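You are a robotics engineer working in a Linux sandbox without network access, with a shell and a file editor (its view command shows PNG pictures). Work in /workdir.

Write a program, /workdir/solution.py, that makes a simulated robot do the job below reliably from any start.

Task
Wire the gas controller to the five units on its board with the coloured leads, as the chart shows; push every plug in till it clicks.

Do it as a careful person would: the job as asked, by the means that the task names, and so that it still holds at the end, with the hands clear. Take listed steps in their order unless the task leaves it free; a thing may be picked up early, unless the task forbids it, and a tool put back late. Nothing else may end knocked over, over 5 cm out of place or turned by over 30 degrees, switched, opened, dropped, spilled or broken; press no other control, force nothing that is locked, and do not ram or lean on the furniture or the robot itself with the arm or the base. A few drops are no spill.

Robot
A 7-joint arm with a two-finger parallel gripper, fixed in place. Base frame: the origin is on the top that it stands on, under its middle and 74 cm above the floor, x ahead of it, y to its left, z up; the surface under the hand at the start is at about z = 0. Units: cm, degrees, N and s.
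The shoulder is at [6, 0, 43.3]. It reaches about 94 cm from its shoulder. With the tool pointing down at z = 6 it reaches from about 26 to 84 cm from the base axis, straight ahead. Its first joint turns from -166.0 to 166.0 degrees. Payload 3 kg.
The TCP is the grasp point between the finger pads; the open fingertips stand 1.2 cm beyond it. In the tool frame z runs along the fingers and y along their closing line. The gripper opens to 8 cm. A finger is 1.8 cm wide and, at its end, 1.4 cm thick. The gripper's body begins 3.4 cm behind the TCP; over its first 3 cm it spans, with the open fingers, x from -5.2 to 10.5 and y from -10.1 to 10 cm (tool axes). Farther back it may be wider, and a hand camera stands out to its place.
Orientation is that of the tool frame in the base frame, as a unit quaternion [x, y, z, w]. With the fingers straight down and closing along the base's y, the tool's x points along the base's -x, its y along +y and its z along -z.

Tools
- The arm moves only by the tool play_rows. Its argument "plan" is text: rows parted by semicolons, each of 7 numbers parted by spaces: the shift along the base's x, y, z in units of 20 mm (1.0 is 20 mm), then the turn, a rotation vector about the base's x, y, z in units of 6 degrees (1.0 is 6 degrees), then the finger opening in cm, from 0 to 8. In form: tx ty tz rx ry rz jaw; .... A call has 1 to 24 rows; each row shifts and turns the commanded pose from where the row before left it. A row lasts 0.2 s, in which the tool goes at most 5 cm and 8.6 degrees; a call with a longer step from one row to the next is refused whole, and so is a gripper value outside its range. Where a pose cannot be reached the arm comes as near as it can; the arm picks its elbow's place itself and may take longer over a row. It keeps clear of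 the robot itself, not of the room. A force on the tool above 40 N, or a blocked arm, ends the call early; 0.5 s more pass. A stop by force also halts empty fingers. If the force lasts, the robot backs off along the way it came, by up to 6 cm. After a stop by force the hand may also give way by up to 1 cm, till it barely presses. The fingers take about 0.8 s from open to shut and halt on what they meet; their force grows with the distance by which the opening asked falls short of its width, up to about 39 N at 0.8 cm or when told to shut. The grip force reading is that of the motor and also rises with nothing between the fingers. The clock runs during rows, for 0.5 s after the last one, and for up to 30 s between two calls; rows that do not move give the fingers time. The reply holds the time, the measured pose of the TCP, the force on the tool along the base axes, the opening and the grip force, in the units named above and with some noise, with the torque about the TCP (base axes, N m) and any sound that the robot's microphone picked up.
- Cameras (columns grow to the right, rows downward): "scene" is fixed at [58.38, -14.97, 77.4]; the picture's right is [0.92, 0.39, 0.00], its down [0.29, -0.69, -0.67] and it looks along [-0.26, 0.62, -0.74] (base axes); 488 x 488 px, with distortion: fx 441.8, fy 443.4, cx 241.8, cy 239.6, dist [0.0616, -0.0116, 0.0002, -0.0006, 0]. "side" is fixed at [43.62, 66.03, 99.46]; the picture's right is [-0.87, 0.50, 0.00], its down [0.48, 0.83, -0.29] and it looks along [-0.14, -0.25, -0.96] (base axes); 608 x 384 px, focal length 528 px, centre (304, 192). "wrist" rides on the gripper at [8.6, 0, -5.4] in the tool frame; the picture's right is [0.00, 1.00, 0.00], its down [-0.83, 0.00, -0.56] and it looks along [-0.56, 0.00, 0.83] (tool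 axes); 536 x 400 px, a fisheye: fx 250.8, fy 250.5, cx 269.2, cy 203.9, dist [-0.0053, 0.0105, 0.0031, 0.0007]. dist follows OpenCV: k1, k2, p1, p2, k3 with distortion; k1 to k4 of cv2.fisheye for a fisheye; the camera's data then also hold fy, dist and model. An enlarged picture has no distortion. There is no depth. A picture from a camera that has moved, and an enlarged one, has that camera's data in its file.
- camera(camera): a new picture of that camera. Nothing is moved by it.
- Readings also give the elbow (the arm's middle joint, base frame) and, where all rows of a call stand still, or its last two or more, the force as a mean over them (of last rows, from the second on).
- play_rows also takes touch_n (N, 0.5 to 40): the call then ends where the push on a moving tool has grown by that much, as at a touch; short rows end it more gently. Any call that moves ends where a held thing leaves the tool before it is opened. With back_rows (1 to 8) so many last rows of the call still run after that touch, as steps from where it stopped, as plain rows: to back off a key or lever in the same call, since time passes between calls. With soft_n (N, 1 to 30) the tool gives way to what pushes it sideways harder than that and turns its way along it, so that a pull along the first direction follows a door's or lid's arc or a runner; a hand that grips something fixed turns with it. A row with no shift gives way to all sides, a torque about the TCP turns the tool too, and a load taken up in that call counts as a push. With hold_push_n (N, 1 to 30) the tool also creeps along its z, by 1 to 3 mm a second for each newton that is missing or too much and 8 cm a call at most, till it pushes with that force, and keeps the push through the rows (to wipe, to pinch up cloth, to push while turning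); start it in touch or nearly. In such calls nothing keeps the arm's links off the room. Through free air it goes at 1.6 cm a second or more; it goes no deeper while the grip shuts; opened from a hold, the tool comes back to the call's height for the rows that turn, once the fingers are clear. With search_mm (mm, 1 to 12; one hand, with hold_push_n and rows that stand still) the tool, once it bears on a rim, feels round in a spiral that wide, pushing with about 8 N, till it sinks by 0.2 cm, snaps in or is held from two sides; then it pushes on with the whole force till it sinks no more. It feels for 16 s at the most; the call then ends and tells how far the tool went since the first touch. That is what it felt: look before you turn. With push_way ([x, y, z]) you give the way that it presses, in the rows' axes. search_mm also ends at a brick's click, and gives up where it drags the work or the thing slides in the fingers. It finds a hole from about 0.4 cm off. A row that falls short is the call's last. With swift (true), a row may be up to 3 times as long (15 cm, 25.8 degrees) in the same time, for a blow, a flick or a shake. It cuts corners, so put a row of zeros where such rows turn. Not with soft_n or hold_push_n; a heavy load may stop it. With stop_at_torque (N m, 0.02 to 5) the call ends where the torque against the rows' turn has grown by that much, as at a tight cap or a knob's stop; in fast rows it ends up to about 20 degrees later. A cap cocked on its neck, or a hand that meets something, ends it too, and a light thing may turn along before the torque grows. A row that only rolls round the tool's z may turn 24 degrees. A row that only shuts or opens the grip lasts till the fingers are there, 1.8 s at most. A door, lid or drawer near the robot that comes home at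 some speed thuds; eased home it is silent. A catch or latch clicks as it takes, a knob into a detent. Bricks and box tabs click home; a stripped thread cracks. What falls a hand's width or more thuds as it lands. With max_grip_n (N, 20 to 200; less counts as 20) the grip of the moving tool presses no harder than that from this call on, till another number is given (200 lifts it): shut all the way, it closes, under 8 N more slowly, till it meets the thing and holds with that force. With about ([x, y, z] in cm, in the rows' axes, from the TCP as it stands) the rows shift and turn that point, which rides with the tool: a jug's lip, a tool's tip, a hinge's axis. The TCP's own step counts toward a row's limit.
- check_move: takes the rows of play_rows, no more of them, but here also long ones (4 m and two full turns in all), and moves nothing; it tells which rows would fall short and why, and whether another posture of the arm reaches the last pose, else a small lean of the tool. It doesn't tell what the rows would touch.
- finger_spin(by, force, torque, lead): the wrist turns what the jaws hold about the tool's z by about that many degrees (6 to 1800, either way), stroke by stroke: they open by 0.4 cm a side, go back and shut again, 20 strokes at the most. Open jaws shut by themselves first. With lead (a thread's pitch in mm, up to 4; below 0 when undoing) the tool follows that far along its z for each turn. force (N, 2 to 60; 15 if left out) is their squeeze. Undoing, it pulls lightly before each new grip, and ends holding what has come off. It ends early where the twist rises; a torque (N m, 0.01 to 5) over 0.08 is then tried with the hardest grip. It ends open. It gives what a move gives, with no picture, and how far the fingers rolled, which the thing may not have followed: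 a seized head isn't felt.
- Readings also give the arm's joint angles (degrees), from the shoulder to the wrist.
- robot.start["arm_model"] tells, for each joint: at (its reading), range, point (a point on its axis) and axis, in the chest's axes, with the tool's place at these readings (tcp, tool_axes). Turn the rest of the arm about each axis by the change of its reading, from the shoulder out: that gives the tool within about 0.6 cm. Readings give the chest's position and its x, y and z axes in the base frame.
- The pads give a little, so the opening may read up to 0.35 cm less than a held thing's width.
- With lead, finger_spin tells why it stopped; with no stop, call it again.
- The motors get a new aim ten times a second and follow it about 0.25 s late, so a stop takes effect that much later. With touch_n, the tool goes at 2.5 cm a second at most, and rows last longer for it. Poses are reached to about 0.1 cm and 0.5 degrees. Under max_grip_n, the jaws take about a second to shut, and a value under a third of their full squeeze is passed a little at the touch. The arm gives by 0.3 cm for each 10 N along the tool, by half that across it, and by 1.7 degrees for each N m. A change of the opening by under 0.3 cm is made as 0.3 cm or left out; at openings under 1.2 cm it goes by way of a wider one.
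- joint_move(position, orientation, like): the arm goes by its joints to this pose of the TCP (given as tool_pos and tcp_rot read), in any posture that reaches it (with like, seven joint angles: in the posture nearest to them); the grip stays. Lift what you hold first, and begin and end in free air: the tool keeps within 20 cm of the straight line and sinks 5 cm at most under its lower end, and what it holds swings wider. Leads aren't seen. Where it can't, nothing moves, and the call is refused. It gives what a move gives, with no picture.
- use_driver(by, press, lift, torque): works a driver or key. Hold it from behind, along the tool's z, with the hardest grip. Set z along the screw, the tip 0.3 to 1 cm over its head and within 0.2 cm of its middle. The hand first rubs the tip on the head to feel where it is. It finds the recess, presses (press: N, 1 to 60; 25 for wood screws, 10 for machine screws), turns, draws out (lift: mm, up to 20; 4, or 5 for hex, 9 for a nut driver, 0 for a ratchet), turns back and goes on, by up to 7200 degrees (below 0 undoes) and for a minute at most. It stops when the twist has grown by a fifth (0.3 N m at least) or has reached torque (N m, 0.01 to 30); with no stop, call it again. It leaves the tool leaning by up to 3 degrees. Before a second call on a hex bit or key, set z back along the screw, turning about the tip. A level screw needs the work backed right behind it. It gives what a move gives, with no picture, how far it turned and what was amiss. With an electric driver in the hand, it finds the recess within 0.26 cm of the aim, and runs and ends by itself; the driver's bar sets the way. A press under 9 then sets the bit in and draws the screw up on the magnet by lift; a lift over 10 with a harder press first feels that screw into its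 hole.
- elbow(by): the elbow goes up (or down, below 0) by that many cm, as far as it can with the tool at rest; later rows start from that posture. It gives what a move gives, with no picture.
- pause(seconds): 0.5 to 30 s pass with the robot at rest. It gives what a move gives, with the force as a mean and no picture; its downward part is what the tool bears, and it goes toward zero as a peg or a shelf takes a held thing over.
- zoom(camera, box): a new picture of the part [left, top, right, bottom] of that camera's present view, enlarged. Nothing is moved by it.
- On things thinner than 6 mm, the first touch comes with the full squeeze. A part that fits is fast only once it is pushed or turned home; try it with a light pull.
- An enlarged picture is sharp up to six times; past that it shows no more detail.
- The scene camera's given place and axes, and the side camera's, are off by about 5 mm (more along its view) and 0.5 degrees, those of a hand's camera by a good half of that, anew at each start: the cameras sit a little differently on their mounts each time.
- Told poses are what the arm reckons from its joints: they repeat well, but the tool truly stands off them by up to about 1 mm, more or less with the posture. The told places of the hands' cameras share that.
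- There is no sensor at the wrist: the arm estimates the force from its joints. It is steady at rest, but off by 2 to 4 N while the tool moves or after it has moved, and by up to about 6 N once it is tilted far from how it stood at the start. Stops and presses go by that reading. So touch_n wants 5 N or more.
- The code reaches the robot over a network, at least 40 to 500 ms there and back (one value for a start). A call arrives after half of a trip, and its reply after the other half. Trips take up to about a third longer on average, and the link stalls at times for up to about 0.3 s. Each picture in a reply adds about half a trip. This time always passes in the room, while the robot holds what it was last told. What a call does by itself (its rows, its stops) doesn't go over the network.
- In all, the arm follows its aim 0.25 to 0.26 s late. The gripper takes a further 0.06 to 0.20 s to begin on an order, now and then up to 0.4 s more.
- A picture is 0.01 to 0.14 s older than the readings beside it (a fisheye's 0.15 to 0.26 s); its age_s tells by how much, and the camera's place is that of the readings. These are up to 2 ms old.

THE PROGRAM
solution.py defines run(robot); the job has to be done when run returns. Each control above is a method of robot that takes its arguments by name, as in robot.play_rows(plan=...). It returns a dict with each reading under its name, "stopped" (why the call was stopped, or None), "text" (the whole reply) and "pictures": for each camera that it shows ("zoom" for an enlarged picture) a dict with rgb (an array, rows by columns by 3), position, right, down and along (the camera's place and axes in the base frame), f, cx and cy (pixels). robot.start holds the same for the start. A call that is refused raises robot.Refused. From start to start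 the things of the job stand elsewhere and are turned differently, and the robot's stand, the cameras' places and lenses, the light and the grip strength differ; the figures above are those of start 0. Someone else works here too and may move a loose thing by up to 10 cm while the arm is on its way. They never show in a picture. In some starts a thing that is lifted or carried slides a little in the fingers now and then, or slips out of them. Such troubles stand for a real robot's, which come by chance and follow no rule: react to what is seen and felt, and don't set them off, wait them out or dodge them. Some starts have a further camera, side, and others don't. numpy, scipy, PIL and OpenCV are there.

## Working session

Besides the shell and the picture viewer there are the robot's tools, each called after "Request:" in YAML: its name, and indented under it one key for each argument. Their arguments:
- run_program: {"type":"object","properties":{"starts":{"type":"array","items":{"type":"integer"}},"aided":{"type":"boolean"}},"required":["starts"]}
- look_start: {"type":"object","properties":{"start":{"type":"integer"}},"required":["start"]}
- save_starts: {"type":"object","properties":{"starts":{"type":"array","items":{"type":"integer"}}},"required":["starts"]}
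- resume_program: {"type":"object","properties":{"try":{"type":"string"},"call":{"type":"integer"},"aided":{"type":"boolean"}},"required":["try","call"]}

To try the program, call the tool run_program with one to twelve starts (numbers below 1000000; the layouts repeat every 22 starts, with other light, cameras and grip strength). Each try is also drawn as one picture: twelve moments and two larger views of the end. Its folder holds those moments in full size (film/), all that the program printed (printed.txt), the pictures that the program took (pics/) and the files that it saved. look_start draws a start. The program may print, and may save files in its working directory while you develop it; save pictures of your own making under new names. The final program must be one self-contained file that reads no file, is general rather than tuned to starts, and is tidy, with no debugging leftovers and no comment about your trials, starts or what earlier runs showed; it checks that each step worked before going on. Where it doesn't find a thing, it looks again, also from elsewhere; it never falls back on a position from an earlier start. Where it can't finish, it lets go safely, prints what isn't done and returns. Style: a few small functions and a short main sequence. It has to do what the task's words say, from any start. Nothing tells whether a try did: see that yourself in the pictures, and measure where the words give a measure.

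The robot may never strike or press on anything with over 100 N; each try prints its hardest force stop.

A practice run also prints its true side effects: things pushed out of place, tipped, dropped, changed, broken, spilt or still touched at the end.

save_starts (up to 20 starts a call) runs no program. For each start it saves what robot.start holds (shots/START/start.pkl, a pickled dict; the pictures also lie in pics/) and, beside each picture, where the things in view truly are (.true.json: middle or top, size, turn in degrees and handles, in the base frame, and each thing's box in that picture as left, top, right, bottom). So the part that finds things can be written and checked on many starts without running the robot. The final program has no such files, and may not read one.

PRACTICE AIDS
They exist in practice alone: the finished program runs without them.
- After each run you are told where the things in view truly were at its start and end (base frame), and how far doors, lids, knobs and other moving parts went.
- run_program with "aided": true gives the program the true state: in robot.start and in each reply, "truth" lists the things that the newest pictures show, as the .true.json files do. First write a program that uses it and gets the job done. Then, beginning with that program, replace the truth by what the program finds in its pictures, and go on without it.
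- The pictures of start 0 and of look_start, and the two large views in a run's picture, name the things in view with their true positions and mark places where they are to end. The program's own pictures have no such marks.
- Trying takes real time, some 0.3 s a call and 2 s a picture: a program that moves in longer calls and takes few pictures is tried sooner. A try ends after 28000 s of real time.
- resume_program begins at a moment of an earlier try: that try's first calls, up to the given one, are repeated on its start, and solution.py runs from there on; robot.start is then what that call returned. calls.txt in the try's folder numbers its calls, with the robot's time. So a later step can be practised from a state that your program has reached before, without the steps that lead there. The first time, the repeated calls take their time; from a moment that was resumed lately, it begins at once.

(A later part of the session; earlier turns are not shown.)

Request:
run_program:
  starts: [50,58,62,64,46,65,63,56,48,44,52,53]

```text
start 50: the program ran to its end; ended at 2362 s after 1204 calls; force stops 0; side effects: none; picture: runs/037_start50/film.png
truly, at the start (base frame, cm): white lead middle [24.6, 35.1, 0.5]; white plug middle [27.4, 13.0, 0.8], turned -152.0 degrees; white plug middle [23.4, 57.5, 0.9], turned 25.0 degrees; green lead middle [43.6, 48.9, 0.3]; green plug middle [46.0, 25.1, 0.8], turned -168.0 degrees; green plug middle [44.1, 72.7, 0.8], turned -3.0 degrees; blue lead middle [28.6, 52.9, 0.5]; blue plug middle [42.8, 36.6, 0.8], turned -117.0 degrees; blue plug middle [25.4, 75.5, 0.8], turned -3.0 degrees; red lead middle [25.3, 44.3, 0.3]; red plug middle [21.2, 20.7, 0.8], turned 175.0 degrees; red plug middle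 [29.6, 67.8, 0.8], turned -7.0 degrees; yellow lead middle [40.1, 41.1, 0.3]; yellow plug middle [41.4, 17.2, 0.8], turned -175.0 degrees; yellow plug middle [39.1, 65.0, 0.8], turned 3.0 degrees; wiring chart middle [-7.0, 51.2, 13.3], turned 89.0 degrees
truly, at the end (base frame, cm): white lead middle [29.9, 34.4, 1.9]; white plug middle [21.1, 19.5, 3.4], turned 90.0 degrees; white plug middle [21.2, 41.9, 3.4], turned 92.0 degrees; green lead middle [33.6, 33.3, 1.7]; green plug middle [21.2, 28.4, 3.4], turned 87.0 degrees; green plug middle [21.1, 38.6, 3.4], turned 92.0 degrees; blue lead middle [40.8, 43.1, 0.6]; blue plug middle [37.6, 23.9, 1.0], turned -79.0 degrees; blue plug middle [35.8, 61.9, 0.9], turned -14.0 degrees; red lead middle [31.2, 52.7, 2.0]; red plug middle [21.2, 44.9, 3.4], turned 87.0 degrees; red plug middle [21.1, 67.5, 3.4], turned 89.0 degrees; yellow lead middle [35.0, 42.1, 0.3]; yellow plug middle [42.1, 20.7, 0.8], turned -143.0 degrees; yellow plug middle [39.2, 64.6, 0.8], turned -18.0 degrees
Not done: these leads are not fully connected: blue, yellow

start 58: the program ran to its end; ended at 930 s after 463 calls; force stops 0; side effects: none; picture: runs/037_start58/film.png
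truly, at the start (base frame, cm): white lead middle [32.4, 34.7, 0.3]; white plug middle [30.4, 10.9, 0.8], turned 175.0 degrees; white plug middle [34.3, 58.5, 0.8], turned -5.0 degrees; green lead middle [45.1, 45.2, 0.3]; green plug middle [46.6, 21.4, 0.8], turned -176.0 degrees; green plug middle [43.6, 69.1, 0.8], turned 4.0 degrees; blue lead middle [24.8, 43.7, 0.3]; blue plug middle [24.7, 19.8, 0.8], turned 180.0 degrees; blue plug middle [24.9, 67.6, 0.8], turned 0.0 degrees; red lead middle [29.9, 43.9, 0.3]; red plug middle [28.2, 20.1, 0.8], turned 176.0 degrees; red plug middle [31.5, 67.8, 0.8], turned -4.0 degrees; yellow lead middle [39.0, 40.5, 0.3]; yellow plug middle [39.8, 16.6, 0.8], turned -178.0 degrees; yellow plug middle [38.1, 64.4, 0.8], turned 2.0 degrees
truly, at the end (base frame, cm): white lead middle [31.3, 34.2, 1.5]; white plug middle [21.2, 19.6, 3.4], turned 93.0 degrees; white plug middle [21.1, 41.8, 3.4], turned 92.0 degrees; green lead middle [33.6, 32.3, 1.6]; green plug middle [21.2, 28.4, 3.4], turned 88.0 degrees; green plug middle [21.1, 38.6, 3.4], turned 89.0 degrees; blue lead middle [33.3, 52.3, 1.5]; blue plug middle [21.1, 48.1, 3.4], turned 88.0 degrees; blue plug middle [21.1, 60.0, 3.4], turned 91.0 degrees; red lead middle [32.3, 54.5, 1.3]; red plug middle [21.2, 45.0, 3.4], turned 91.0 degrees; red plug middle [21.1, 67.5, 3.4], turned 90.0 degrees; yellow lead middle [32.6, 62.6, 1.7]; yellow plug middle [21.1, 51.4, 3.4], turned 90.0 degrees; yellow plug middle [21.1, 75.0, 3.4], turned 90.0 degrees
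All five leads are connected.

start 62: the program ran to its end; ended at 2010 s after 1324 calls; force stops 0; side effects: none; picture: runs/037_start62/film.png
truly, at the start (base frame, cm): white lead middle [34.6, 41.1, 0.3]; white plug middle [33.6, 17.2, 0.8], turned 178.0 degrees; white plug middle [35.6, 64.9, 0.8], turned -2.0 degrees; green lead middle [45.3, 45.1, 0.3]; green plug middle [43.4, 21.3, 0.8], turned 176.0 degrees; green plug middle [47.1, 68.9, 0.8], turned -4.0 degrees; blue lead middle [23.9, 55.2, 0.7]; blue plug middle [21.7, 31.3, 0.9], turned 94.0 degrees; blue plug middle [25.0, 79.1, 0.9], turned 37.0 degrees; red lead middle [28.2, 48.7, 0.3]; red plug middle [29.2, 24.8, 0.8], turned -178.0 degrees; red plug middle [27.2, 72.6, 0.8], turned 2.0 degrees; yellow lead middle [24.2, 35.0, 0.4]; yellow plug middle [24.4, 11.1, 0.8], turned -177.0 degrees; yellow plug middle [25.7, 58.7, 1.1], turned -7.0 degrees
truly, at the end (base frame, cm): white lead middle [29.5, 35.6, 1.9]; white plug middle [21.1, 19.6, 3.4], turned 92.0 degrees; white plug middle [21.2, 41.9, 3.4], turned 92.0 degrees; green lead middle [33.6, 32.3, 1.7]; green plug middle [21.2, 28.4, 3.4], turned 88.0 degrees; green plug middle [21.1, 38.6, 3.4], turned 89.0 degrees; blue lead middle [33.7, 53.4, 2.1]; blue plug middle [21.2, 48.2, 3.4], turned -90.0 degrees; blue plug middle [21.1, 60.0, 3.4], turned -91.0 degrees; red lead middle [29.7, 53.5, 1.4]; red plug middle [21.2, 45.0, 3.4], turned 92.0 degrees; red plug middle [21.1, 67.5, 3.4], turned 90.0 degrees; yellow lead middle [30.1, 58.9, 1.8]; yellow plug middle [21.1, 51.4, 3.4], turned 89.0 degrees; yellow plug middle [21.2, 74.9, 3.4], turned 88.0 degrees
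All five leads are connected.

start 64: the program ran to its end; ended at 1085 s after 505 calls; force stops 0; side effects: none; picture: runs/037_start64/film.png
truly, at the start (base frame, cm): white lead middle [40.0, -31.5, 0.3]; white plug middle [16.1, -29.9, 0.8], turned 86.0 degrees; white plug middle [63.8, -33.0, 0.8], turned -93.0 degrees; green lead middle [54.5, -39.8, 0.4]; green plug middle [30.6, -39.9, 0.8], turned 86.0 degrees; green plug middle [78.3, -38.4, 0.8], turned -86.0 degrees; blue lead middle [44.1, -29.4, 0.7]; blue plug middle [21.9, -24.8, 0.8], turned 90.0 degrees; blue plug middle [65.1, -28.1, 0.9], turned -57.0 degrees; red lead middle [51.6, -25.5, 0.4]; red plug middle [28.2, -23.0, 0.8], turned 70.0 degrees; red plug middle [75.4, -25.7, 0.8], turned -92.0 degrees; yellow lead middle [36.8, -40.4, 0.3]; yellow plug middle [13.2, -43.6, 0.8], turned 98.0 degrees; yellow plug middle [60.5, -37.3, 0.8], turned -82.0 degrees
truly, at the end (base frame, cm): white lead middle [31.8, -32.7, 1.5]; white plug middle [19.5, -21.1, 3.4], turned 1.0 degrees; white plug middle [41.8, -21.2, 3.4], turned 2.0 degrees; green lead middle [32.8, -33.7, 1.7]; green plug middle [28.5, -21.1, 3.4], turned -1.0 degrees; green plug middle [38.6, -21.2, 3.5], turned 0.0 degrees; blue lead middle [53.1, -33.4, 1.6]; blue plug middle [48.1, -21.2, 3.4], turned -2.0 degrees; blue plug middle [60.0, -21.1, 3.4], turned 0.0 degrees; red lead middle [54.3, -32.4, 1.6]; red plug middle [45.0, -21.2, 3.4], turned 1.0 degrees; red plug middle [67.5, -21.2, 3.4], turned -1.0 degrees; yellow lead middle [62.6, -32.6, 1.6]; yellow plug middle [51.4, -21.1, 3.4], turned 0.0 degrees; yellow plug middle [75.0, -21.1, 3.4], turned -1.0 degrees
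All five leads are connected.

start 46: the program ran to its end; ended at 1408 s after 819 calls; force stops 0; side effects: none; picture: runs/037_start46/film.png
truly, at the start (base frame, cm): white lead middle [32.1, 32.5, 0.3]; white plug middle [32.2, 8.6, 0.8], turned -180.0 degrees; white plug middle [32.1, 56.4, 0.8], turned 0.0 degrees; green lead middle [43.3, 43.6, 0.3]; green plug middle [42.7, 19.7, 0.8], turned 179.0 degrees; green plug middle [43.9, 67.5, 0.8], turned -1.0 degrees; blue lead middle [23.9, 34.5, 0.5]; blue plug middle [20.6, 10.9, 0.8], turned 174.0 degrees; blue plug middle [26.1, 58.0, 0.8], turned 4.0 degrees; red lead middle [23.6, 51.3, 0.3]; red plug middle [23.5, 27.4, 0.8], turned 176.0 degrees; red plug middle [24.1, 75.1, 0.8], turned 0.0 degrees; yellow lead middle [38.5, 40.3, 0.3]; yellow plug middle [37.0, 16.4, 0.8], turned 176.0 degrees; yellow plug middle [40.0, 64.1, 0.8], turned -4.0 degrees; wiring chart middle [-6.5, 44.6, 13.3], turned 93.0 degrees
truly, at the end (base frame, cm): white lead middle [31.9, 33.7, 1.6]; white plug middle [21.1, 19.6, 3.4], turned 93.0 degrees; white plug middle [21.1, 41.8, 3.4], turned 92.0 degrees; green lead middle [33.6, 32.5, 1.6]; green plug middle [21.1, 28.5, 3.4], turned 90.0 degrees; green plug middle [21.1, 38.6, 3.4], turned 90.0 degrees; blue lead middle [32.5, 50.2, 1.5]; blue plug middle [21.2, 48.1, 3.4], turned 88.0 degrees; blue plug middle [21.1, 60.0, 3.4], turned 89.0 degrees; red lead middle [31.9, 53.7, 1.5]; red plug middle [21.2, 44.9, 3.4], turned 88.0 degrees; red plug middle [21.2, 67.5, 3.4], turned 89.0 degrees; yellow lead middle [32.6, 62.5, 1.6]; yellow plug middle [21.1, 51.4, 3.4], turned 91.0 degrees; yellow plug middle [21.1, 75.0, 3.4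], turned 89.0 degrees
All five leads are connected.

start 65: the program ran to its end; ended at 1337 s after 1131 calls; force stops 0; side effects: none; picture: runs/037_start65/film.png
truly, at the start (base frame, cm): white lead middle [28.1, 29.1, 0.4]; white plug middle [33.7, 5.9, 0.8], turned -168.0 degrees; white plug middle [22.2, 52.4, 0.8], turned 14.0 degrees; green lead middle [45.6, 44.6, 0.3]; green plug middle [42.6, 20.9, 0.8], turned 173.0 degrees; green plug middle [48.7, 68.3, 0.8], turned -7.0 degrees; blue lead middle [24.0, 37.2, 0.3]; blue plug middle [24.9, 13.4, 0.8], turned -178.0 degrees; blue plug middle [22.9, 61.1, 0.8], turned 4.0 degrees; red lead middle [30.1, 53.3, 0.4]; red plug middle [30.3, 29.4, 0.8], turned 178.0 degrees; red plug middle [30.2, 77.1, 0.8], turned 0.0 degrees; yellow lead middle [31.4, 38.3, 0.5]; yellow plug middle [27.3, 15.3, 0.8], turned 156.0 degrees; yellow plug middle [31.9, 62.2, 0.8], turned -1.0 degrees
truly, at the end (base frame, cm): white lead middle [32.7, 32.1, 1.7]; white plug middle [21.1, 19.5, 3.4], turned 89.0 degrees; white plug middle [21.1, 41.8, 3.4], turned 91.0 degrees; green lead middle [33.6, 32.4, 1.7]; green plug middle [21.1, 28.5, 3.4], turned 89.0 degrees; green plug middle [21.1, 38.6, 3.4], turned 89.0 degrees; blue lead middle [31.9, 53.5, 2.6]; blue plug middle [21.2, 48.1, 3.5], turned 87.0 degrees; blue plug middle [21.1, 60.0, 3.4], turned 91.0 degrees; red lead middle [30.3, 54.7, 1.3]; red plug middle [21.1, 45.0, 3.4], turned 92.0 degrees; red plug middle [21.1, 67.5, 3.4], turned 92.0 degrees; yellow lead middle [30.0, 59.0, 1.3]; yellow plug middle [21.1, 51.3, 3.4], turned 88.0 degrees; yellow plug middle [21.1, 74.9, 3.4], turned 88.0 degrees
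All five leads are connected.

start 63: the program ran to its end; ended at 1428 s after 717 calls; force stops 0; side effects: none; picture: runs/037_start63/film.png
truly, at the start (base frame, cm): white lead middle [25.9, 31.2, 0.3]; white plug middle [19.6, 8.2, 0.8], turned 167.0 degrees; white plug middle [31.5, 54.3, 0.8], turned -14.0 degrees; green lead middle [38.4, 54.6, 0.3]; green plug middle [41.5, 31.0, 0.8], turned -173.0 degrees; green plug middle [34.5, 78.1, 0.8], turned 8.0 degrees; blue lead middle [24.0, 39.0, 0.4]; blue plug middle [25.8, 15.6, 0.8], turned -167.0 degrees; blue plug middle [27.5, 62.4, 0.8], turned -9.0 degrees; red lead middle [31.1, 45.8, 0.3]; red plug middle [31.9, 21.9, 0.8], turned -179.0 degrees; red plug middle [30.6, 69.6, 0.8], turned 0.0 degrees; yellow lead middle [38.8, 45.6, 0.4]; yellow plug middle [38.7, 21.7, 0.8], turned -179.0 degrees; yellow plug middle [38.9, 69.5, 0.8], turned 6.0 degrees; wiring chart middle [-5.2, 49.2, 13.3], turned 84.0 degrees
truly, at the end (base frame, cm): white lead middle [31.4, 32.5, 1.3]; white plug middle [21.2, 19.5, 3.4], turned 90.0 degrees; white plug middle [21.2, 41.9, 3.4], turned -87.0 degrees; green lead middle [27.5, 40.6, 3.3]; green plug middle [21.3, 28.6, 3.4], turned 93.0 degrees; green plug middle [21.1, 38.6, 3.4], turned 91.0 degrees; blue lead middle [31.5, 49.2, 1.5]; blue plug middle [21.2, 48.1, 3.4], turned 88.0 degrees; blue plug middle [21.1, 60.0, 3.4], turned 89.0 degrees; red lead middle [32.6, 55.2, 1.4]; red plug middle [21.2, 44.9, 3.4], turned 87.0 degrees; red plug middle [21.2, 67.5, 3.4], turned 91.0 degrees; yellow lead middle [30.6, 60.2, 1.5]; yellow plug middle [21.1, 51.4, 3.4], turned 91.0 degrees; yellow plug middle [21.1, 75.0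, 3.4], turned 89.0 degrees
All five leads are connected.

start 56: the program ran to its end; ended at 1147 s after 586 calls; force stops 0; side effects: none; picture: runs/037_start56/film.png
truly, at the start (base frame, cm): white lead middle [32.6, 38.2, 0.4]; white plug middle [30.2, 14.6, 0.8], turned -179.0 degrees; white plug middle [35.2, 61.9, 0.8], turned -2.0 degrees; green lead middle [35.5, 30.7, 0.3]; green plug middle [31.5, 7.1, 0.8], turned 170.0 degrees; green plug middle [39.3, 54.3, 0.8], turned -6.0 degrees; blue lead middle [25.1, 47.3, 0.3]; blue plug middle [24.8, 23.4, 0.8], turned 179.0 degrees; blue plug middle [25.3, 71.2, 0.8], turned -1.0 degrees; red lead middle [29.8, 44.6, 0.5]; red plug middle [33.0, 21.3, 0.8], turned -164.0 degrees; red plug middle [35.5, 66.7, 0.8], turned -32.0 degrees; yellow lead middle [32.6, 56.9, 0.4]; yellow plug middle [38.5, 34.0, 0.8], turned -174.0 degrees; yellow plug middle [26.6, 79.8, 0.8], turned 10.0 degrees
truly, at the end (base frame, cm): white lead middle [30.1, 35.2, 1.6]; white plug middle [21.1, 19.5, 3.4], turned 90.0 degrees; white plug middle [21.2, 41.9, 3.4], turned 92.0 degrees; green lead middle [33.6, 32.2, 1.6]; green plug middle [21.1, 28.4, 3.4], turned 88.0 degrees; green plug middle [21.1, 38.6, 3.4], turned 89.0 degrees; blue lead middle [33.3, 53.1, 2.0]; blue plug middle [21.2, 48.3, 3.4], turned 93.0 degrees; blue plug middle [21.1, 60.0, 3.4], turned 92.0 degrees; red lead middle [29.9, 52.2, 1.2]; red plug middle [21.2, 45.0, 3.4], turned 91.0 degrees; red plug middle [21.1, 67.5, 3.4], turned 89.0 degrees; yellow lead middle [29.2, 58.5, 2.1]; yellow plug middle [21.1, 51.3, 3.4], turned 88.0 degrees; yellow plug middle [21.1, 74.9, 3.4], turned 88.0 degrees
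All five leads are connected.

start 48: the program ran to its end; ended at 980 s after 513 calls; force stops 0; side effects: none; picture: runs/037_start48/film.png
truly, at the start (base frame, cm): white lead middle [56.8, -22.8, 0.4]; white plug middle [33.4, -23.2, 0.8], turned 99.0 degrees; white plug middle [80.4, -25.6, 0.8], turned -96.0 degrees; green lead middle [42.5, -44.2, 0.3]; green plug middle [18.6, -44.5, 0.8], turned 91.0 degrees; green plug middle [66.4, -44.0, 0.8], turned -89.0 degrees; blue lead middle [36.9, -22.6, 0.4]; blue plug middle [13.3, -19.0, 0.8], turned 77.0 degrees; blue plug middle [60.2, -28.0, 0.8], turned -110.0 degrees; red lead middle [50.5, -24.7, 0.4]; red plug middle [26.9, -23.9, 0.8], turned 81.0 degrees; red plug middle [73.9, -26.6, 0.8], turned -104.0 degrees; yellow lead middle [47.4, -33.1, 0.3]; yellow plug middle [23.9, -29.2, 0.8], turned 80.0 degrees; yellow plug middle [71.0, -37.1, 0.8], turned -99.0 degrees; wiring chart middle [46.2, 3.4, 13.3], turned -3.0 degrees
truly, at the end (base frame, cm): white lead middle [41.0, -29.3, 2.2]; white plug middle [24.6, -21.1, 3.4], turned 2.0 degrees; white plug middle [46.9, -21.2, 3.4], turned 2.0 degrees; green lead middle [37.4, -33.6, 1.7]; green plug middle [33.5, -21.1, 3.4], turned 0.0 degrees; green plug middle [43.6, -21.1, 3.4], turned -1.0 degrees; blue lead middle [59.5, -33.6, 1.6]; blue plug middle [53.1, -21.2, 3.4], turned -2.0 degrees; blue plug middle [65.1, -21.2, 3.4], turned 2.0 degrees; red lead middle [60.4, -32.3, 1.5]; red plug middle [49.9, -21.2, 3.4], turned -2.0 degrees; red plug middle [72.5, -21.2, 3.4], turned 0.0 degrees; yellow lead middle [64.5, -30.5, 1.5]; yellow plug middle [56.4, -21.2, 3.4], turned -1.0 degrees; yellow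 plug middle [80.0, -21.1, 3.4], turned -1.0 degrees
All five leads are connected.

start 44: the program ran to its end; ended at 2089 s after 1017 calls; force stops 1, the hardest at 50 N; side effects: none; picture: runs/037_start44/film.png
truly, at the start (base frame, cm): white lead middle [26.8, 30.2, 0.3]; white plug middle [20.9, 7.3, 0.8], turned 173.0 degrees; white plug middle [33.0, 53.0, 0.8], turned -15.0 degrees; green lead middle [41.1, 33.9, 0.3]; green plug middle [37.8, 10.3, 0.8], turned 172.0 degrees; green plug middle [44.5, 57.6, 0.8], turned -8.0 degrees; blue lead middle [24.3, 40.7, 0.4]; blue plug middle [26.7, 17.0, 0.8], turned -173.0 degrees; blue plug middle [23.6, 64.6, 0.8], turned 0.0 degrees; red lead middle [32.2, 44.8, 0.3]; red plug middle [31.9, 20.9, 0.8], turned 179.0 degrees; red plug middle [32.6, 68.7, 0.8], turned -1.0 degrees; yellow lead middle [37.3, 42.3, 0.3]; yellow plug middle [36.1, 18.4, 0.8], turned 177.0 degrees; yellow plug middle [38.4, 66.2, 0.8], turned -3.0 degrees; wiring chart middle [-5.7, 48.9, 13.3], turned 92.0 degrees
truly, at the end (base frame, cm): white lead middle [30.2, 33.9, 1.9]; white plug middle [21.1, 19.5, 3.4], turned -90.0 degrees; white plug middle [21.2, 41.8, 3.5], turned -89.0 degrees; green lead middle [33.6, 32.4, 1.7]; green plug middle [21.1, 28.5, 3.4], turned 90.0 degrees; green plug middle [21.1, 38.6, 3.4], turned 89.0 degrees; blue lead middle [26.8, 48.5, 3.4]; blue plug middle [21.2, 48.3, 3.4], turned 93.0 degrees; blue plug middle [21.2, 59.9, 3.4], turned 87.0 degrees; red lead middle [28.9, 52.2, 2.8]; red plug middle [21.2, 45.0, 3.4], turned 91.0 degrees; red plug middle [21.1, 67.4, 3.4], turned 88.0 degrees; yellow lead middle [27.7, 57.6, 3.5]; yellow plug middle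 [21.2, 51.4, 3.4], turned 90.0 degrees; yellow plug middle [21.2, 74.9, 3.4], turned 87.0 degrees
All five leads are connected.

start 52: the program ran to its end; ended at 1039 s after 653 calls; force stops 0; side effects: none; picture: runs/037_start52/film.png
truly, at the start (base frame, cm): white lead middle [33.4, 34.0, 0.4]; white plug middle [35.4, 10.1, 0.8], turned -177.0 degrees; white plug middle [30.2, 57.6, 0.8], turned 8.0 degrees; green lead middle [35.4, 40.3, 0.4]; green plug middle [24.6, 19.9, 0.8], turned 136.0 degrees; green plug middle [40.2, 63.5, 0.8], turned -9.0 degrees; blue lead middle [23.3, 45.6, 0.3]; blue plug middle [22.8, 21.7, 0.8], turned 176.0 degrees; blue plug middle [23.4, 69.5, 0.8], turned 0.0 degrees; red lead middle [32.5, 53.3, 0.3]; red plug middle [29.5, 29.7, 0.8], turned 179.0 degrees; red plug middle [35.2, 77.1, 0.8], turned -7.0 degrees; yellow lead middle [41.4, 51.5, 0.3]; yellow plug middle [40.0, 27.6, 0.8], turned 177.0 degrees; yellow plug middle [42.4, 75.4, 0.8], turned 0.0 degrees
truly, at the end (base frame, cm): white lead middle [31.5, 33.7, 1.5]; white plug middle [21.1, 19.5, 3.4], turned 91.0 degrees; white plug middle [21.2, 41.9, 3.4], turned 92.0 degrees; green lead middle [33.7, 33.5, 1.6]; green plug middle [21.1, 28.5, 3.4], turned 88.0 degrees; green plug middle [21.2, 38.6, 3.4], turned 90.0 degrees; blue lead middle [33.1, 51.8, 1.5]; blue plug middle [21.2, 48.1, 3.4], turned 88.0 degrees; blue plug middle [21.1, 60.0, 3.4], turned 91.0 degrees; red lead middle [32.1, 54.4, 1.2]; red plug middle [21.2, 45.0, 3.4], turned 91.0 degrees; red plug middle [21.1, 67.5, 3.4], turned 91.0 degrees; yellow lead middle [32.6, 62.4, 1.6]; yellow plug middle [21.1, 51.4, 3.4], turned 91.0 degrees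; yellow plug middle [21.1, 75.0, 3.4], turned 89.0 degrees
All five leads are connected.

start 53: the program ran to its end; ended at 1076 s after 584 calls; force stops 0; side effects: none; picture: runs/037_start53/film.png
truly, at the start (base frame, cm): white lead middle [35.0, 39.9, 0.3]; white plug middle [37.2, 16.1, 0.8], turned -177.0 degrees; white plug middle [30.0, 63.2, 0.8], turned 15.0 degrees; green lead middle [37.4, 53.5, 0.3]; green plug middle [40.5, 29.8, 0.8], turned -173.0 degrees; green plug middle [34.3, 77.2, 0.8], turned 7.0 degrees; blue lead middle [26.6, 53.8, 0.4]; blue plug middle [25.6, 30.2, 0.8], turned -179.0 degrees; blue plug middle [28.5, 77.5, 0.8], turned 0.0 degrees; red lead middle [24.5, 43.2, 0.4]; red plug middle [23.9, 19.4, 0.8], turned -178.0 degrees; red plug middle [26.5, 67.0, 0.8], turned -9.0 degrees; yellow lead middle [30.5, 46.3, 0.3]; yellow plug middle [28.2, 22.5, 0.8], turned 174.0 degrees; yellow plug middle [32.9, 70.1, 0.8], turned -6.0 degrees
truly, at the end (base frame, cm): white lead middle [27.9, 35.6, 1.7]; white plug middle [21.2, 19.6, 3.4], turned 93.0 degrees; white plug middle [21.2, 41.9, 3.5], turned 92.0 degrees; green lead middle [33.6, 32.4, 1.6]; green plug middle [21.1, 28.5, 3.4], turned 90.0 degrees; green plug middle [21.1, 38.6, 3.4], turned 90.0 degrees; blue lead middle [32.5, 53.4, 3.5]; blue plug middle [21.1, 48.2, 3.4], turned 91.0 degrees; blue plug middle [21.1, 60.0, 3.4], turned 91.0 degrees; red lead middle [30.6, 53.8, 2.7]; red plug middle [21.2, 45.0, 3.4], turned 92.0 degrees; red plug middle [21.1, 67.5, 3.4], turned 89.0 degrees; yellow lead middle [28.3, 57.8, 3.0]; yellow plug middle [21.1, 51.3, 3.4], turned 88.0 degrees; yellow plug middle [21.1, 74.9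, 3.4], turned 88.0 degrees
All five leads are connected.
```

```bash
cd /workdir; cp -r src src_v4; python tab.py runs/037_start*; grep -E "==|byends|shift|lay|missed|loose|close blue|grasp" runs/037_start50/notes.txt | sed -E 's/array//g; s/ +/ /g; s/[gwry]\([-0-9,]+\) ?//g; s/\.[0-9]+ ?([],])/\1/g' | cut -c1-150 | sed -n '17,100p'
```

```text
037_start44 b15 32:ge 69:Fp | b3 115:ge 150:Fp | w-25 282:L50Su 327:FpP1 | w-3 384:Su 426:Su 468:Su 510:Du 554:Du 596:Su 638:Sur 760:Su 802:Su 844:Su 884:Fp
037_start46 b3 66:gnT15_ 101:FpP1 | r22 157:gnt 197:gnt 237:gnt 277:gnt 317:gnt 397:gnT19_ 454:Su 764:Fp | w-3 535:cT4_ 566:Fp
037_start48 b3 70:gnT15_ 105:Fp | r0 184:ge 213:Fp
037_start50 w-25 26:FpP1 | r0 165:cT19_ 196:Fp | b15 236:gnT27_ 296:SnT2_ 344:Su 393:SnT17_ 472:Su 706:Su 834:Su 999:Su 1084:Su 1167:Su | b3 514:SuoT4_ 570:SnT2_ 620:Su 663:Su 749:Su 791:Su 876:Su 1041:Su 1126:Su
037_start52 g-16 267:cT5o 293:cT5_ 324:Fp | y30 409:gnT2_ 558:Fp
037_start53 b15 109:gnT7_ 248:Fp
037_start56 y30 107:gnT3_ 179:Fp | r22 259:FSLIP 282:Fp | w-25 362:FpP1 | g-6 501:cT6_ 532:Fp
037_start58 b3 66:FpP1
037_start62 b15 26:Snt 110:Snt 195:gnt 253:gnt 332:ront 519:gnT18_ 747:Fp | b3 408:F_ 439:Su 479:Fp | r22 787:cT6_ 818:Surr 867:Su 909:Du 949:Fp | r0 992:ge 1021:Su 1062:Su 1104:Fp
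037_start63 w-25 32:ge 61:Fp | w-3 104:Su 146:Su 188:Su 230:Su 271:Sur 314:Fp | b3 473:ge 502:Fp
037_start64 r23 25:ge 56:Fp | w-3 261:ge 292:Fp
037_start65 b15 26:ge 57:Fp | r22 218:gnT5_ 384:gnT2_ 525:gnT2_ 656:gnT2_ 802:Fp | w-3 930:cT18_ 963:gnT18_ 998:Fp
236 loose b(22,-7) b(5,31) 
236 == blue to 15 0
240 close blue m1.00 
240 nograsp
269 byends 0 None
274 shift 27 30 [-30.47 0. 0. ]
282 lay [-8.84 26.02 0] -> [7.75 7.5 0] hand [ 25.23 -12.01 1] -18 -47
296 loose b(3,17) b(12,-4) 
296 == blue to 15 1
300 close blue m0.84 
309 grasp [153.43 0. -21] gap 1.54 [0.1 0.7 3. ] cover 0.00 
317 byends -1 None
322 shift 2 28 [-34.57 0. 8. ]
330 lay [ 3.81 16.96 1] -> [14. 21. 0] hand [13.68 17.04 1] -60 26
344 loose b(13,23) b(12,-4) 
344 == blue to 15 2
348 close blue m0.81 
356 grasp [-69.22 0. 7] gap 1.52 [-2.5 0.5 -1] cover 0.00 
373 byends 1 [(([12, 22, 2]), ([ 21, -0, -22. ])), (([13, 17, 2]), ([ -5, 0. , -22. ]))]
393 loose b(10,22) b(12,-4) 
393 == blue to 15 3
397 close blue m0.85 
405 grasp [-63.35 0. 6] gap 1.52 [-1.5 0.1 0] cover 0.00 
445 byends -1 None
450 shift 17 28 [-51.35 0. 0. ]
458 lay [ 7.69 20.6 0] -> [19.75 -9.75 0] hand [ 26.73 -27.31 1] -17 -43
472 loose b(20,-2) b(12,-5) 
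472 == blue to 15 4
476 close blue m0.88 
484 grasp [-80.25 0. 6] gap 1.52 [-1.4 0.5 -0] cover 0.00 
492 byends 1 [(([21, -2, 2]), ([190. , 1, -48. ])), (([13, 16, 2]), ([174, -0. , 26. ]))]
514 loose b(15,18) b(15,-5) 
514 == blue to 3 0
518 close blue m0.74 
526 grasp [-42.66 0. -4] gap 1.54 [-1.8 -0.3 0] cover 0.00 
534 byends 1 [(([16, -4, 2]), ([-142, -7, -48. ])), (([ 20, -19, 2]), ([-170, 0. , 26. ]))]
539 missed 4.05 [-0.11 0.16 0]
547 shift 4 24 [-102.66 0. -12. ]
556 lay [10.9 -5.67 0] -> [ 14. -28.5 0] hand [ 14.14 -22.5 1] 11 -5
570 loose b(14,10) b(18,-26) 
570 == blue to 3 1
574 close blue m0.58 
583 grasp [155.62 -17. 13] gap 1.54 [-1.4 1.6 -0] cover 0.01 
591 byends -1 None
596 shift 2 24 [151.62 0. 8. ]
605 lay [ 18.3 -25.84 1] -> [ 22.75 -30. 0] hand [ 21.91 -26.12 1] -49 151
620 loose b(14,10) b(23,-28) 
620 == blue to 3 2
624 close blue m0.72 
633 grasp [132.92 0. -10] gap 1.54 [-0.5 -0.2 0] cover 0.00 
642 byends 1 [(([ 23, -28, 2]), ([-135, -13, 26. ])), (([ 20, -29, 2]), ([-173, 0. , -48. ]))]
663 loose b(17,-26) b(14,10) 
663 == blue to 3 3
667 close blue m0.75 
676 grasp [136.83 0. -2] gap 1.54 [-2.9 1.4 1] cover 0.00 
685 byends -1 [(([ 16, -26, 2]), ([-134, -8, 26. ])), (([ 26, -26, 2]), ([-162, 0. , -48. ]))]
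706 loose b(25,-26) b(14,10) 
706 == blue to 15 5
710 close blue m0.90 
718 grasp [-68. 0. 7] gap 1.52 [-2.7 -0.2 -0] cover 0.00 
727 byends -1 [(([14, 10, 2]), ([25, -1, 26. ])), (([13, 15, 2]), ([ 63, 0. , -48. ]))]
749 loose b(22,-12) b(14,17) 
749 == blue to 3 4
753 close blue m0.78 
761 grasp [-50.23 0. -2] gap 1.54 [-1. 0.5 -0] cover 0.00 
769 byends 1 [(([ 23, -11, 2]), ([39, 9, 26. ])), (([ 20, -20, 2]), ([ 60, -0. , -48. ]))]
791 loose b(14,14) b(21,-19) 
791 == blue to 3 5
795 close blue m0.71 
804 grasp [154.85 0. 2] gap 1.52 [-2.4 0.2 -0] cover 0.00 
813 byends -1 [(([ 21, -19, 2]), ([-115, -7, 26. ])), (([ 25, -29, 2]), ([-167, 0. , -48. ]))]
834 loose b(14,11) b(23,-28) 
834 == blue to 15 6
838 close blue m0.88 
846 grasp [-65.83 0. 7] gap 1.61 [-2. 0.6 -6. ] cover 0.00 
855 byends 1 [(([13, 10, 2]), ([203, 0, 26. ])), (([19, 4, 2]), ([187, -0. , -48. ]))]
876 loose b(23,-28) b(17,4) 
876 == blue to 3 6
880 close blue m0.89 
889 grasp [136.99 0. -8] gap 1.54 [-1.1 -0.9 -1] cover 0.00 
898 byends 1 [(([ 23, -27, 2]), ([46, 15, 26. ])), (([ 14, -23, 2]), ([-53, -0. , -48. ]))]
918 loose b(18,-25) b(17,4) 
918 == green to -16 0
930 grasp [-101.2 0. -10] gap 1.73 [-0.5 0.1 1] cover 0.00 
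```

```bash
cd /workdir && ls && cat mk.sh && wc -l src/* && cat src/00_head.py src/10_geo.py src/20_hand.py src/30_area.py
```

```text
__pycache__
calls.py
collect.py
dev.py
ed.py
explib.py
fk.py
lay.pkl
lay.py
lib.py
mk.sh
mkhold.py
mm.py
mont.py
nt.sh
ov.py
pics
rp.py
runs
shots
shw.py
solution.py
src
src_v1
src_v2
src_v3
src_v4
start0
t1.py
t_40.py
t_b.py
t_b14.py
t_board.py
t_chart.py
t_col.py
t_col2.py
t_dim.py
t_hold.py
t_plug.py
t_room.py
t_sv.py
tab.py
tr.py
tri.py
v
v.png
v1.png
x1.py
x2.py
x3.py
x4.py
x5.py
x6.py
x7.py
xb.py
xh.py
xr.py
cd /workdir; (cat src/*; echo; echo 'def note(*a,**k): print(*a)') > lib.py; cat src/* $1 dev.py > solution.py; python -m py_compile solution.py
   34 src/00_head.py
   44 src/10_geo.py
  145 src/20_hand.py
   31 src/30_area.py
   78 src/35_board.py
  130 src/40_plugs.py
   41 src/45_chart.py
   67 src/50_room.py
  197 src/55_look.py
  313 src/60_act.py
   76 src/70_main.py
 1156 total
"""Wire the gas controller to its five units as the chart shows.

Lengths are in cm and angles in degrees. A pose is a pair (position, rotation matrix).
"""
import itertools
from collections import Counter, namedtuple

import cv2
import numpy as np
from scipy import ndimage
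from scipy.optimize import least_squares, linear_sum_assignment
from scipy.spatial.transform import Rotation

UP = np.array([0.0, 0.0, 1.0])
BOARD_TOP, UNIT_TOP = 1.2, 5.2
CAMERA_AXES = ('right', 'down', 'along')
SOCKET_Z, SOCKET_SIZE, PORT_PITCH = 3.4, np.array([1.29, 0.9]), 3.2
BODY, NOSE = ((0, 0, 0), (1.4, 0.9, 0.8)), ((1.93, 0, 0), (0.53, 0.6, 0.4))
BOOT, CORD = ((-1.9, 0, 0), (0.5, 0.4, 0.4)), ((-3.4, 0, 0), (1.1, 0.25, 0.25))
BOOT_CONE = ((-1.47, 0.43), (-2.4, 0.24))
COLOURS = ('green', 'white', 'red', 'blue', 'yellow')
ON_TABLE, ANYWHERE = (1, 1, 0.1, 3, 3, 20), (1, 1, 1, 15, 15, 20)
IN_FINGERS, IN_SOCKET = (0.4, 0.1, 0.2, 0.5, 4, 0.5), (0.5, 0.1, 0.03, 0.5, 1, 1)
FITTING_TOPS = (5.6, 6.1, 7.0, 6.4, 7.6)
SOCKET_VIEWS = ((6, 0, 11, 0, 10), (6, -22, 11, 0, 10), (7, -12, 13, -40, 0), (7, 12, 13, 35, 0), (6, 23, 11, 0, 10), (0, 0, 16, 0, -10))
HOME_DEPTH, PAD_MIDDLE, TRAVEL_Z, LEAD_LENGTH = 1.45, 0.5, 12.0, 46.5
FLAT_GAP, SNAG_N, MOST_TURNS = 1.72, 12, 26
SURVEY_VIEWS = ((20, 0, 17, 0.25), (16, 4, 19, 0.25), (24, -4, 19, 0.12))
OPEN_FINGERS = (((0, -6.3, -3.3), (1.0, 2.3, 4.5)), ((0, 6.3, -3.3), (1.0, 2.3, 4.5)))
NUDGES = ((0, 0), (0.1, 0.35), (-0.1, -0.35))

Plug = namedtuple('Plug', 'colour place axes')
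Grasp = namedtuple('Grasp', 'position angles jaw')
CordPoint = namedtuple('CordPoint', 'length place way pic')


# ---------------------------------------------------------------- geometry

def turn(axis, degrees):
    return Rotation.from_euler(axis, degrees, degrees=True).as_matrix()


def heading(v):
    return np.degrees(np.arctan2(v[1], v[0]))


def pitch(v):
    return np.degrees(np.arcsin(v[2]))


def wrap(degrees):
    return (degrees + 180.0) % 360.0 - 180.0


def grid(*axes):
    return np.stack(np.meshgrid(*axes, indexing='ij'), -1).astype(float)


def project(pic, points):
    """Pixels (column, row) of base-frame points in a picture."""
    c = (np.asarray(points, float) - pic['position']) @ np.array([pic['right'], pic['down'], pic['along']]).T
    if pic.get('model') == 'fisheye':
        r = np.hypot(c[..., 0], c[..., 1]) + 1e-9
        t = np.arctan2(r, c[..., 2])
        scale = t * np.polyval([*pic['dist'][::-1], 1], t * t) / r
    else:
        scale = 1 / np.maximum(c[..., 2], 1e-3)
        if pic.get('model'):
            r2 = np.minimum((c[..., 0] ** 2 + c[..., 1] ** 2) * scale ** 2, 1.0)
            scale = scale * (1 + pic['dist'][0] * r2 + pic['dist'][1] * r2 ** 2)
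    return c[..., :2] * scale[..., None] * [pic['f'], pic.get('fy', pic['f'])] + [pic['cx'], pic['cy']]


def sample(pic, points, image=None):
    """What the picture shows at a 2-D array of points; zero outside it."""
    uv = np.clip(project(pic, points), -9, 9999).astype(np.float32)
    image = pic['rgb'] if image is None else image
    return cv2.remap(image.astype(np.float32), uv[..., 0], uv[..., 1], cv2.INTER_LINEAR)


# ---------------------------------------------------------------- the hand

def tool_rotation(angles):
    """Fingers down, camera side toward yaw; roll lifts the side left of that, lean lowers the camera side."""
    return Rotation.from_euler('ZXY', angles, degrees=True).as_matrix() * [1, -1, -1]


def tool_angles(rotation):
    return Rotation.from_matrix(rotation * [1, -1, -1]).as_euler('ZXY', degrees=True)


class Hand:
    """The robot, with its commanded pose, its last readings and its corrected hand camera."""

    def __init__(self, robot):
        self.robot, self.now, self.jaw, self.snaps, self.pops, self.misses = robot, robot.start, 8.0, 0, 0, []
        self.lens = robot.start['pictures']['wrist']
        position, rotation = self.pose()
        self.mount = rotation.T @ (self.lens['position'] - position)
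        self.mount_axes = np.array([self.lens[k] for k in CAMERA_AXES]) @ rotation
        self.mount_error = np.zeros(6)
        self.shoulder = np.array(robot.start['arm_model']['point'][0])
        self.wrist_middle = np.mean(robot.start['arm_model']['range'][6])
        self.accept_pose()

    def pose(self):
        return np.array(self.now['tool_pos'], float), Rotation.from_quat(self.now['tcp_rot']).as_matrix()

    def force(self):
        return np.array(self.now['ft_force'], float)

    def accept_pose(self):
        self.position, rotation = self.pose()
        self.angles = tool_angles(rotation)

    def bearing(self, position):
        return heading(position - self.shoulder)

    def wrist_angle(self, position, yaw, near=0.0):
        """How far the last joint stands from the middle of its range at a pose, if the arm isn't twisted."""
        return near + wrap(self.bearing(position) - yaw + 180 - self.wrist_middle - near)

    def rows(self, poses, step, turn_step):
        """Rows that lead through the poses (position, angles), and the angles that they end at."""
        rows, here, now = [], self.position, self.angles
        wrist = self.wrist_angle(here, now[0], self.now['joint angles'][6] - self.wrist_middle)
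        for position, angles in poses:
            position, angles = np.array(position, float), np.array(angles, float)
            swing = wrap(angles[0] - now[0])
            wrist += wrap(self.bearing(position) - self.bearing(here)) - swing
            long_way = 360 * np.sign(wrist) * (abs(wrist) > 195 and abs(swing) > 10)
            wrist, angles[0] = wrist - long_way, now[0] + swing + long_way
            n = int(np.ceil(max(1, np.linalg.norm(position - here) / step, np.linalg.norm(angles - now) / turn_step)))
            path = [tool_rotation(a) for a in np.linspace(now, angles, n + 1)]
            rows += [self.row((position - here) / n, Rotation.from_matrix(b @ a.T).as_rotvec(degrees=True))
                     for a, b in zip(path, path[1:])]
            here, now = position, angles
        return rows, now

    def row(self, shift=(0, 0, 0), twist=(0, 0, 0)):
        return ' '.join('%.4f' % v for v in [*np.divide(shift, 2), *np.divide(twist, 6), self.jaw])

    def still(self, count):
        return [self.row()] * count

    def play(self, rows, **options):
        self.now = self.robot.play_rows(plan='; '.join(rows), **options)
        self.snaps += 'snap' in self.now['text']
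        self.pops += 'pop' in self.now['text']
        return not self.now['stopped'] and 'out of reach' not in self.now['text']

    def can_reach(self, *poses):
        return 'fall short' not in self.robot.check_move(plan='; '.join(self.rows(poses, 40, 60)[0]))['text']

    def go(self, position, angles=None, step=4.0, turn_step=7.5, **options):
        """Move in a straight line. False if the arm was stopped or fell short."""
        position = np.array(position, float)
        rows, angles = self.rows([(position, self.angles if angles is None else angles)], step, turn_step)
        rows += self.still(2)
        if not all(self.play(part, **options) for part in np.array_split(rows, -(-len(rows) // 24))):
            self.accept_pose()
            return False
        self.position, self.angles = position, angles
        return True

    def settle(self, position, angles):
        """Go to a pose in free air, and take out what is left of the error."""
        if not self.go(position, angles):
            return False
        self.accept_pose()
        return self.go(position, angles)

    def rise(self, z=TRAVEL_Z, **options):
        return self.go([*self.position[:2], max(z, self.position[2])], **options)

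    def is_twisted(self):
        joints = self.now['joint angles']
        return abs(joints[2]) > 60 or abs(joints[4]) > 85 or joints[5] < 0

    def untwist(self, position, angles):
        """Go by the joints to a pose in free air, into the arm's plain posture."""
        note('untwist', np.round(self.now['joint angles']))
        like = [self.bearing(position), 0, 0, 125, 0, 45, self.wrist_middle + self.wrist_angle(position, angles[0])]
        orientation = Rotation.from_matrix(tool_rotation(angles)).as_quat()
        self.now = self.robot.joint_move(position=position.tolist(), orientation=orientation.tolist(), like=[*map(float, like)])
        self.accept_pose()
        note('   ->', np.round(self.now['joint angles']))

    def gap(self):
        return self.now['finger_gap']

    def holds_flat(self):
        """Whether the fingers hold a plug by its narrow sides, as it has to go into a socket."""
        return -0.1 < self.gap() - FLAT_GAP < 0.2

    def grip(self, jaw):
        self.jaw = jaw
        self.play(self.still(4))
        return self.gap()

    def camera_at(self, pose, error):
        shifted = Rotation.from_rotvec(error[3:], degrees=True).apply(self.mount_axes) @ pose[1].T
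        return dict(zip(CAMERA_AXES, shifted), position=pose[0] + pose[1] @ (self.mount + error[:3]))

    def corrected(self, pic, error=None):
        """The picture with the camera's place put right by the measured error of its mount."""
        error = self.mount_error if error is None else error
        told, rotation = pic['told'], pic['pose'][1]
        twist = Rotation.from_rotvec(rotation @ error[3:], degrees=True)
        axes = {k: twist.apply(told[k]) for k in CAMERA_AXES}
        return {**pic, **axes, 'position': told['position'] + rotation @ error[:3]}

    def look(self, at=None, reach=None):
        """A hand-camera picture: the whole view, or enlarged to so many cm around a point."""
        if at is None:
            pic = self.robot.camera(camera='wrist')['pictures']['wrist']
        else:
            view = {**self.lens, **self.camera_at(self.pose(), self.mount_error)}
            half = float(np.clip(view['f'] * np.arctan(reach / np.linalg.norm(at - view['position'])), 45, 150))
            middle = np.clip(project(view, at), half, np.array(view['rgb'].shape[1::-1]) - half)
            box = [int(v) for v in (*(middle - half), *(middle + half))]
            pic = self.robot.zoom(camera='wrist', box=box)['pictures']['zoom']
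        return self.corrected({**pic, 'told': pic, 'pose': self.pose()})


def board_guesses(pics):
    """Likely poses of the board, best first, from its outline and colours in the fixed cameras."""
    span, near = np.arange(-100.0, 101), grid(np.arange(-40, 41), np.arange(-40, 41))
    maps = np.zeros((4, len(span), len(span)), np.float32)
    for pic in pics:
        r, g, b = np.log(cv2.blur(pic['rgb'], (3, 3)) + 8.0).transpose(2, 0, 1)
        red = (r - g > 0.2) & (r - g > 1.3 * (g - b))
        if not red.any():
            continue
        wood = (g - b > 0.35) & (r - g > 0.18) & ~red
        grey, light = (abs(r - g) < 0.2) & (abs(g - b) < 0.3), g - np.median(g[red])
        for k, (mask, z) in enumerate([(red, 0), (wood, BOARD_TOP), (grey & (light > 0.2), UNIT_TOP), (light < -0.2, UNIT_TOP)]):
            maps[k] += sample(pic, grid(span, span, [z])[:, :, 0], mask)
    guesses = []
    for yaw in range(-180, 180, 4):
        u, v = (near @ turn('z', yaw)[:2, :2]).transpose(2, 0, 1)
        board = (u > -10) & (u < 0) & (abs(v - 2) < 32)
        front = (u > 1) & (u < 20) & (abs(v - 2) < 34)
        box = board & (u > -8) & (abs(v) < 8)
        units = board & (u > -4) & (abs(v) > 12)
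        kernels = [front / front.sum() - board / board.sum(), 2 * board / board.sum(), box / box.sum(), units / units.sum()]
        score = sum(cv2.filter2D(m, -1, k, borderType=cv2.BORDER_CONSTANT) for m, k in zip(maps, kernels))
        i, j = np.unravel_index(score.argmax(), score.shape)
        guesses.append((score[i, j], np.array([span[i], span[j], 0.0]), yaw))
    best = []
    for _, origin, yaw in sorted(guesses, key=lambda g: -g[0]):
        if all(np.linalg.norm(origin - o) > 12 or abs(wrap(yaw - y)) > 20 for o, y in best):
            best.append((origin, yaw))
    return best[:3]
```

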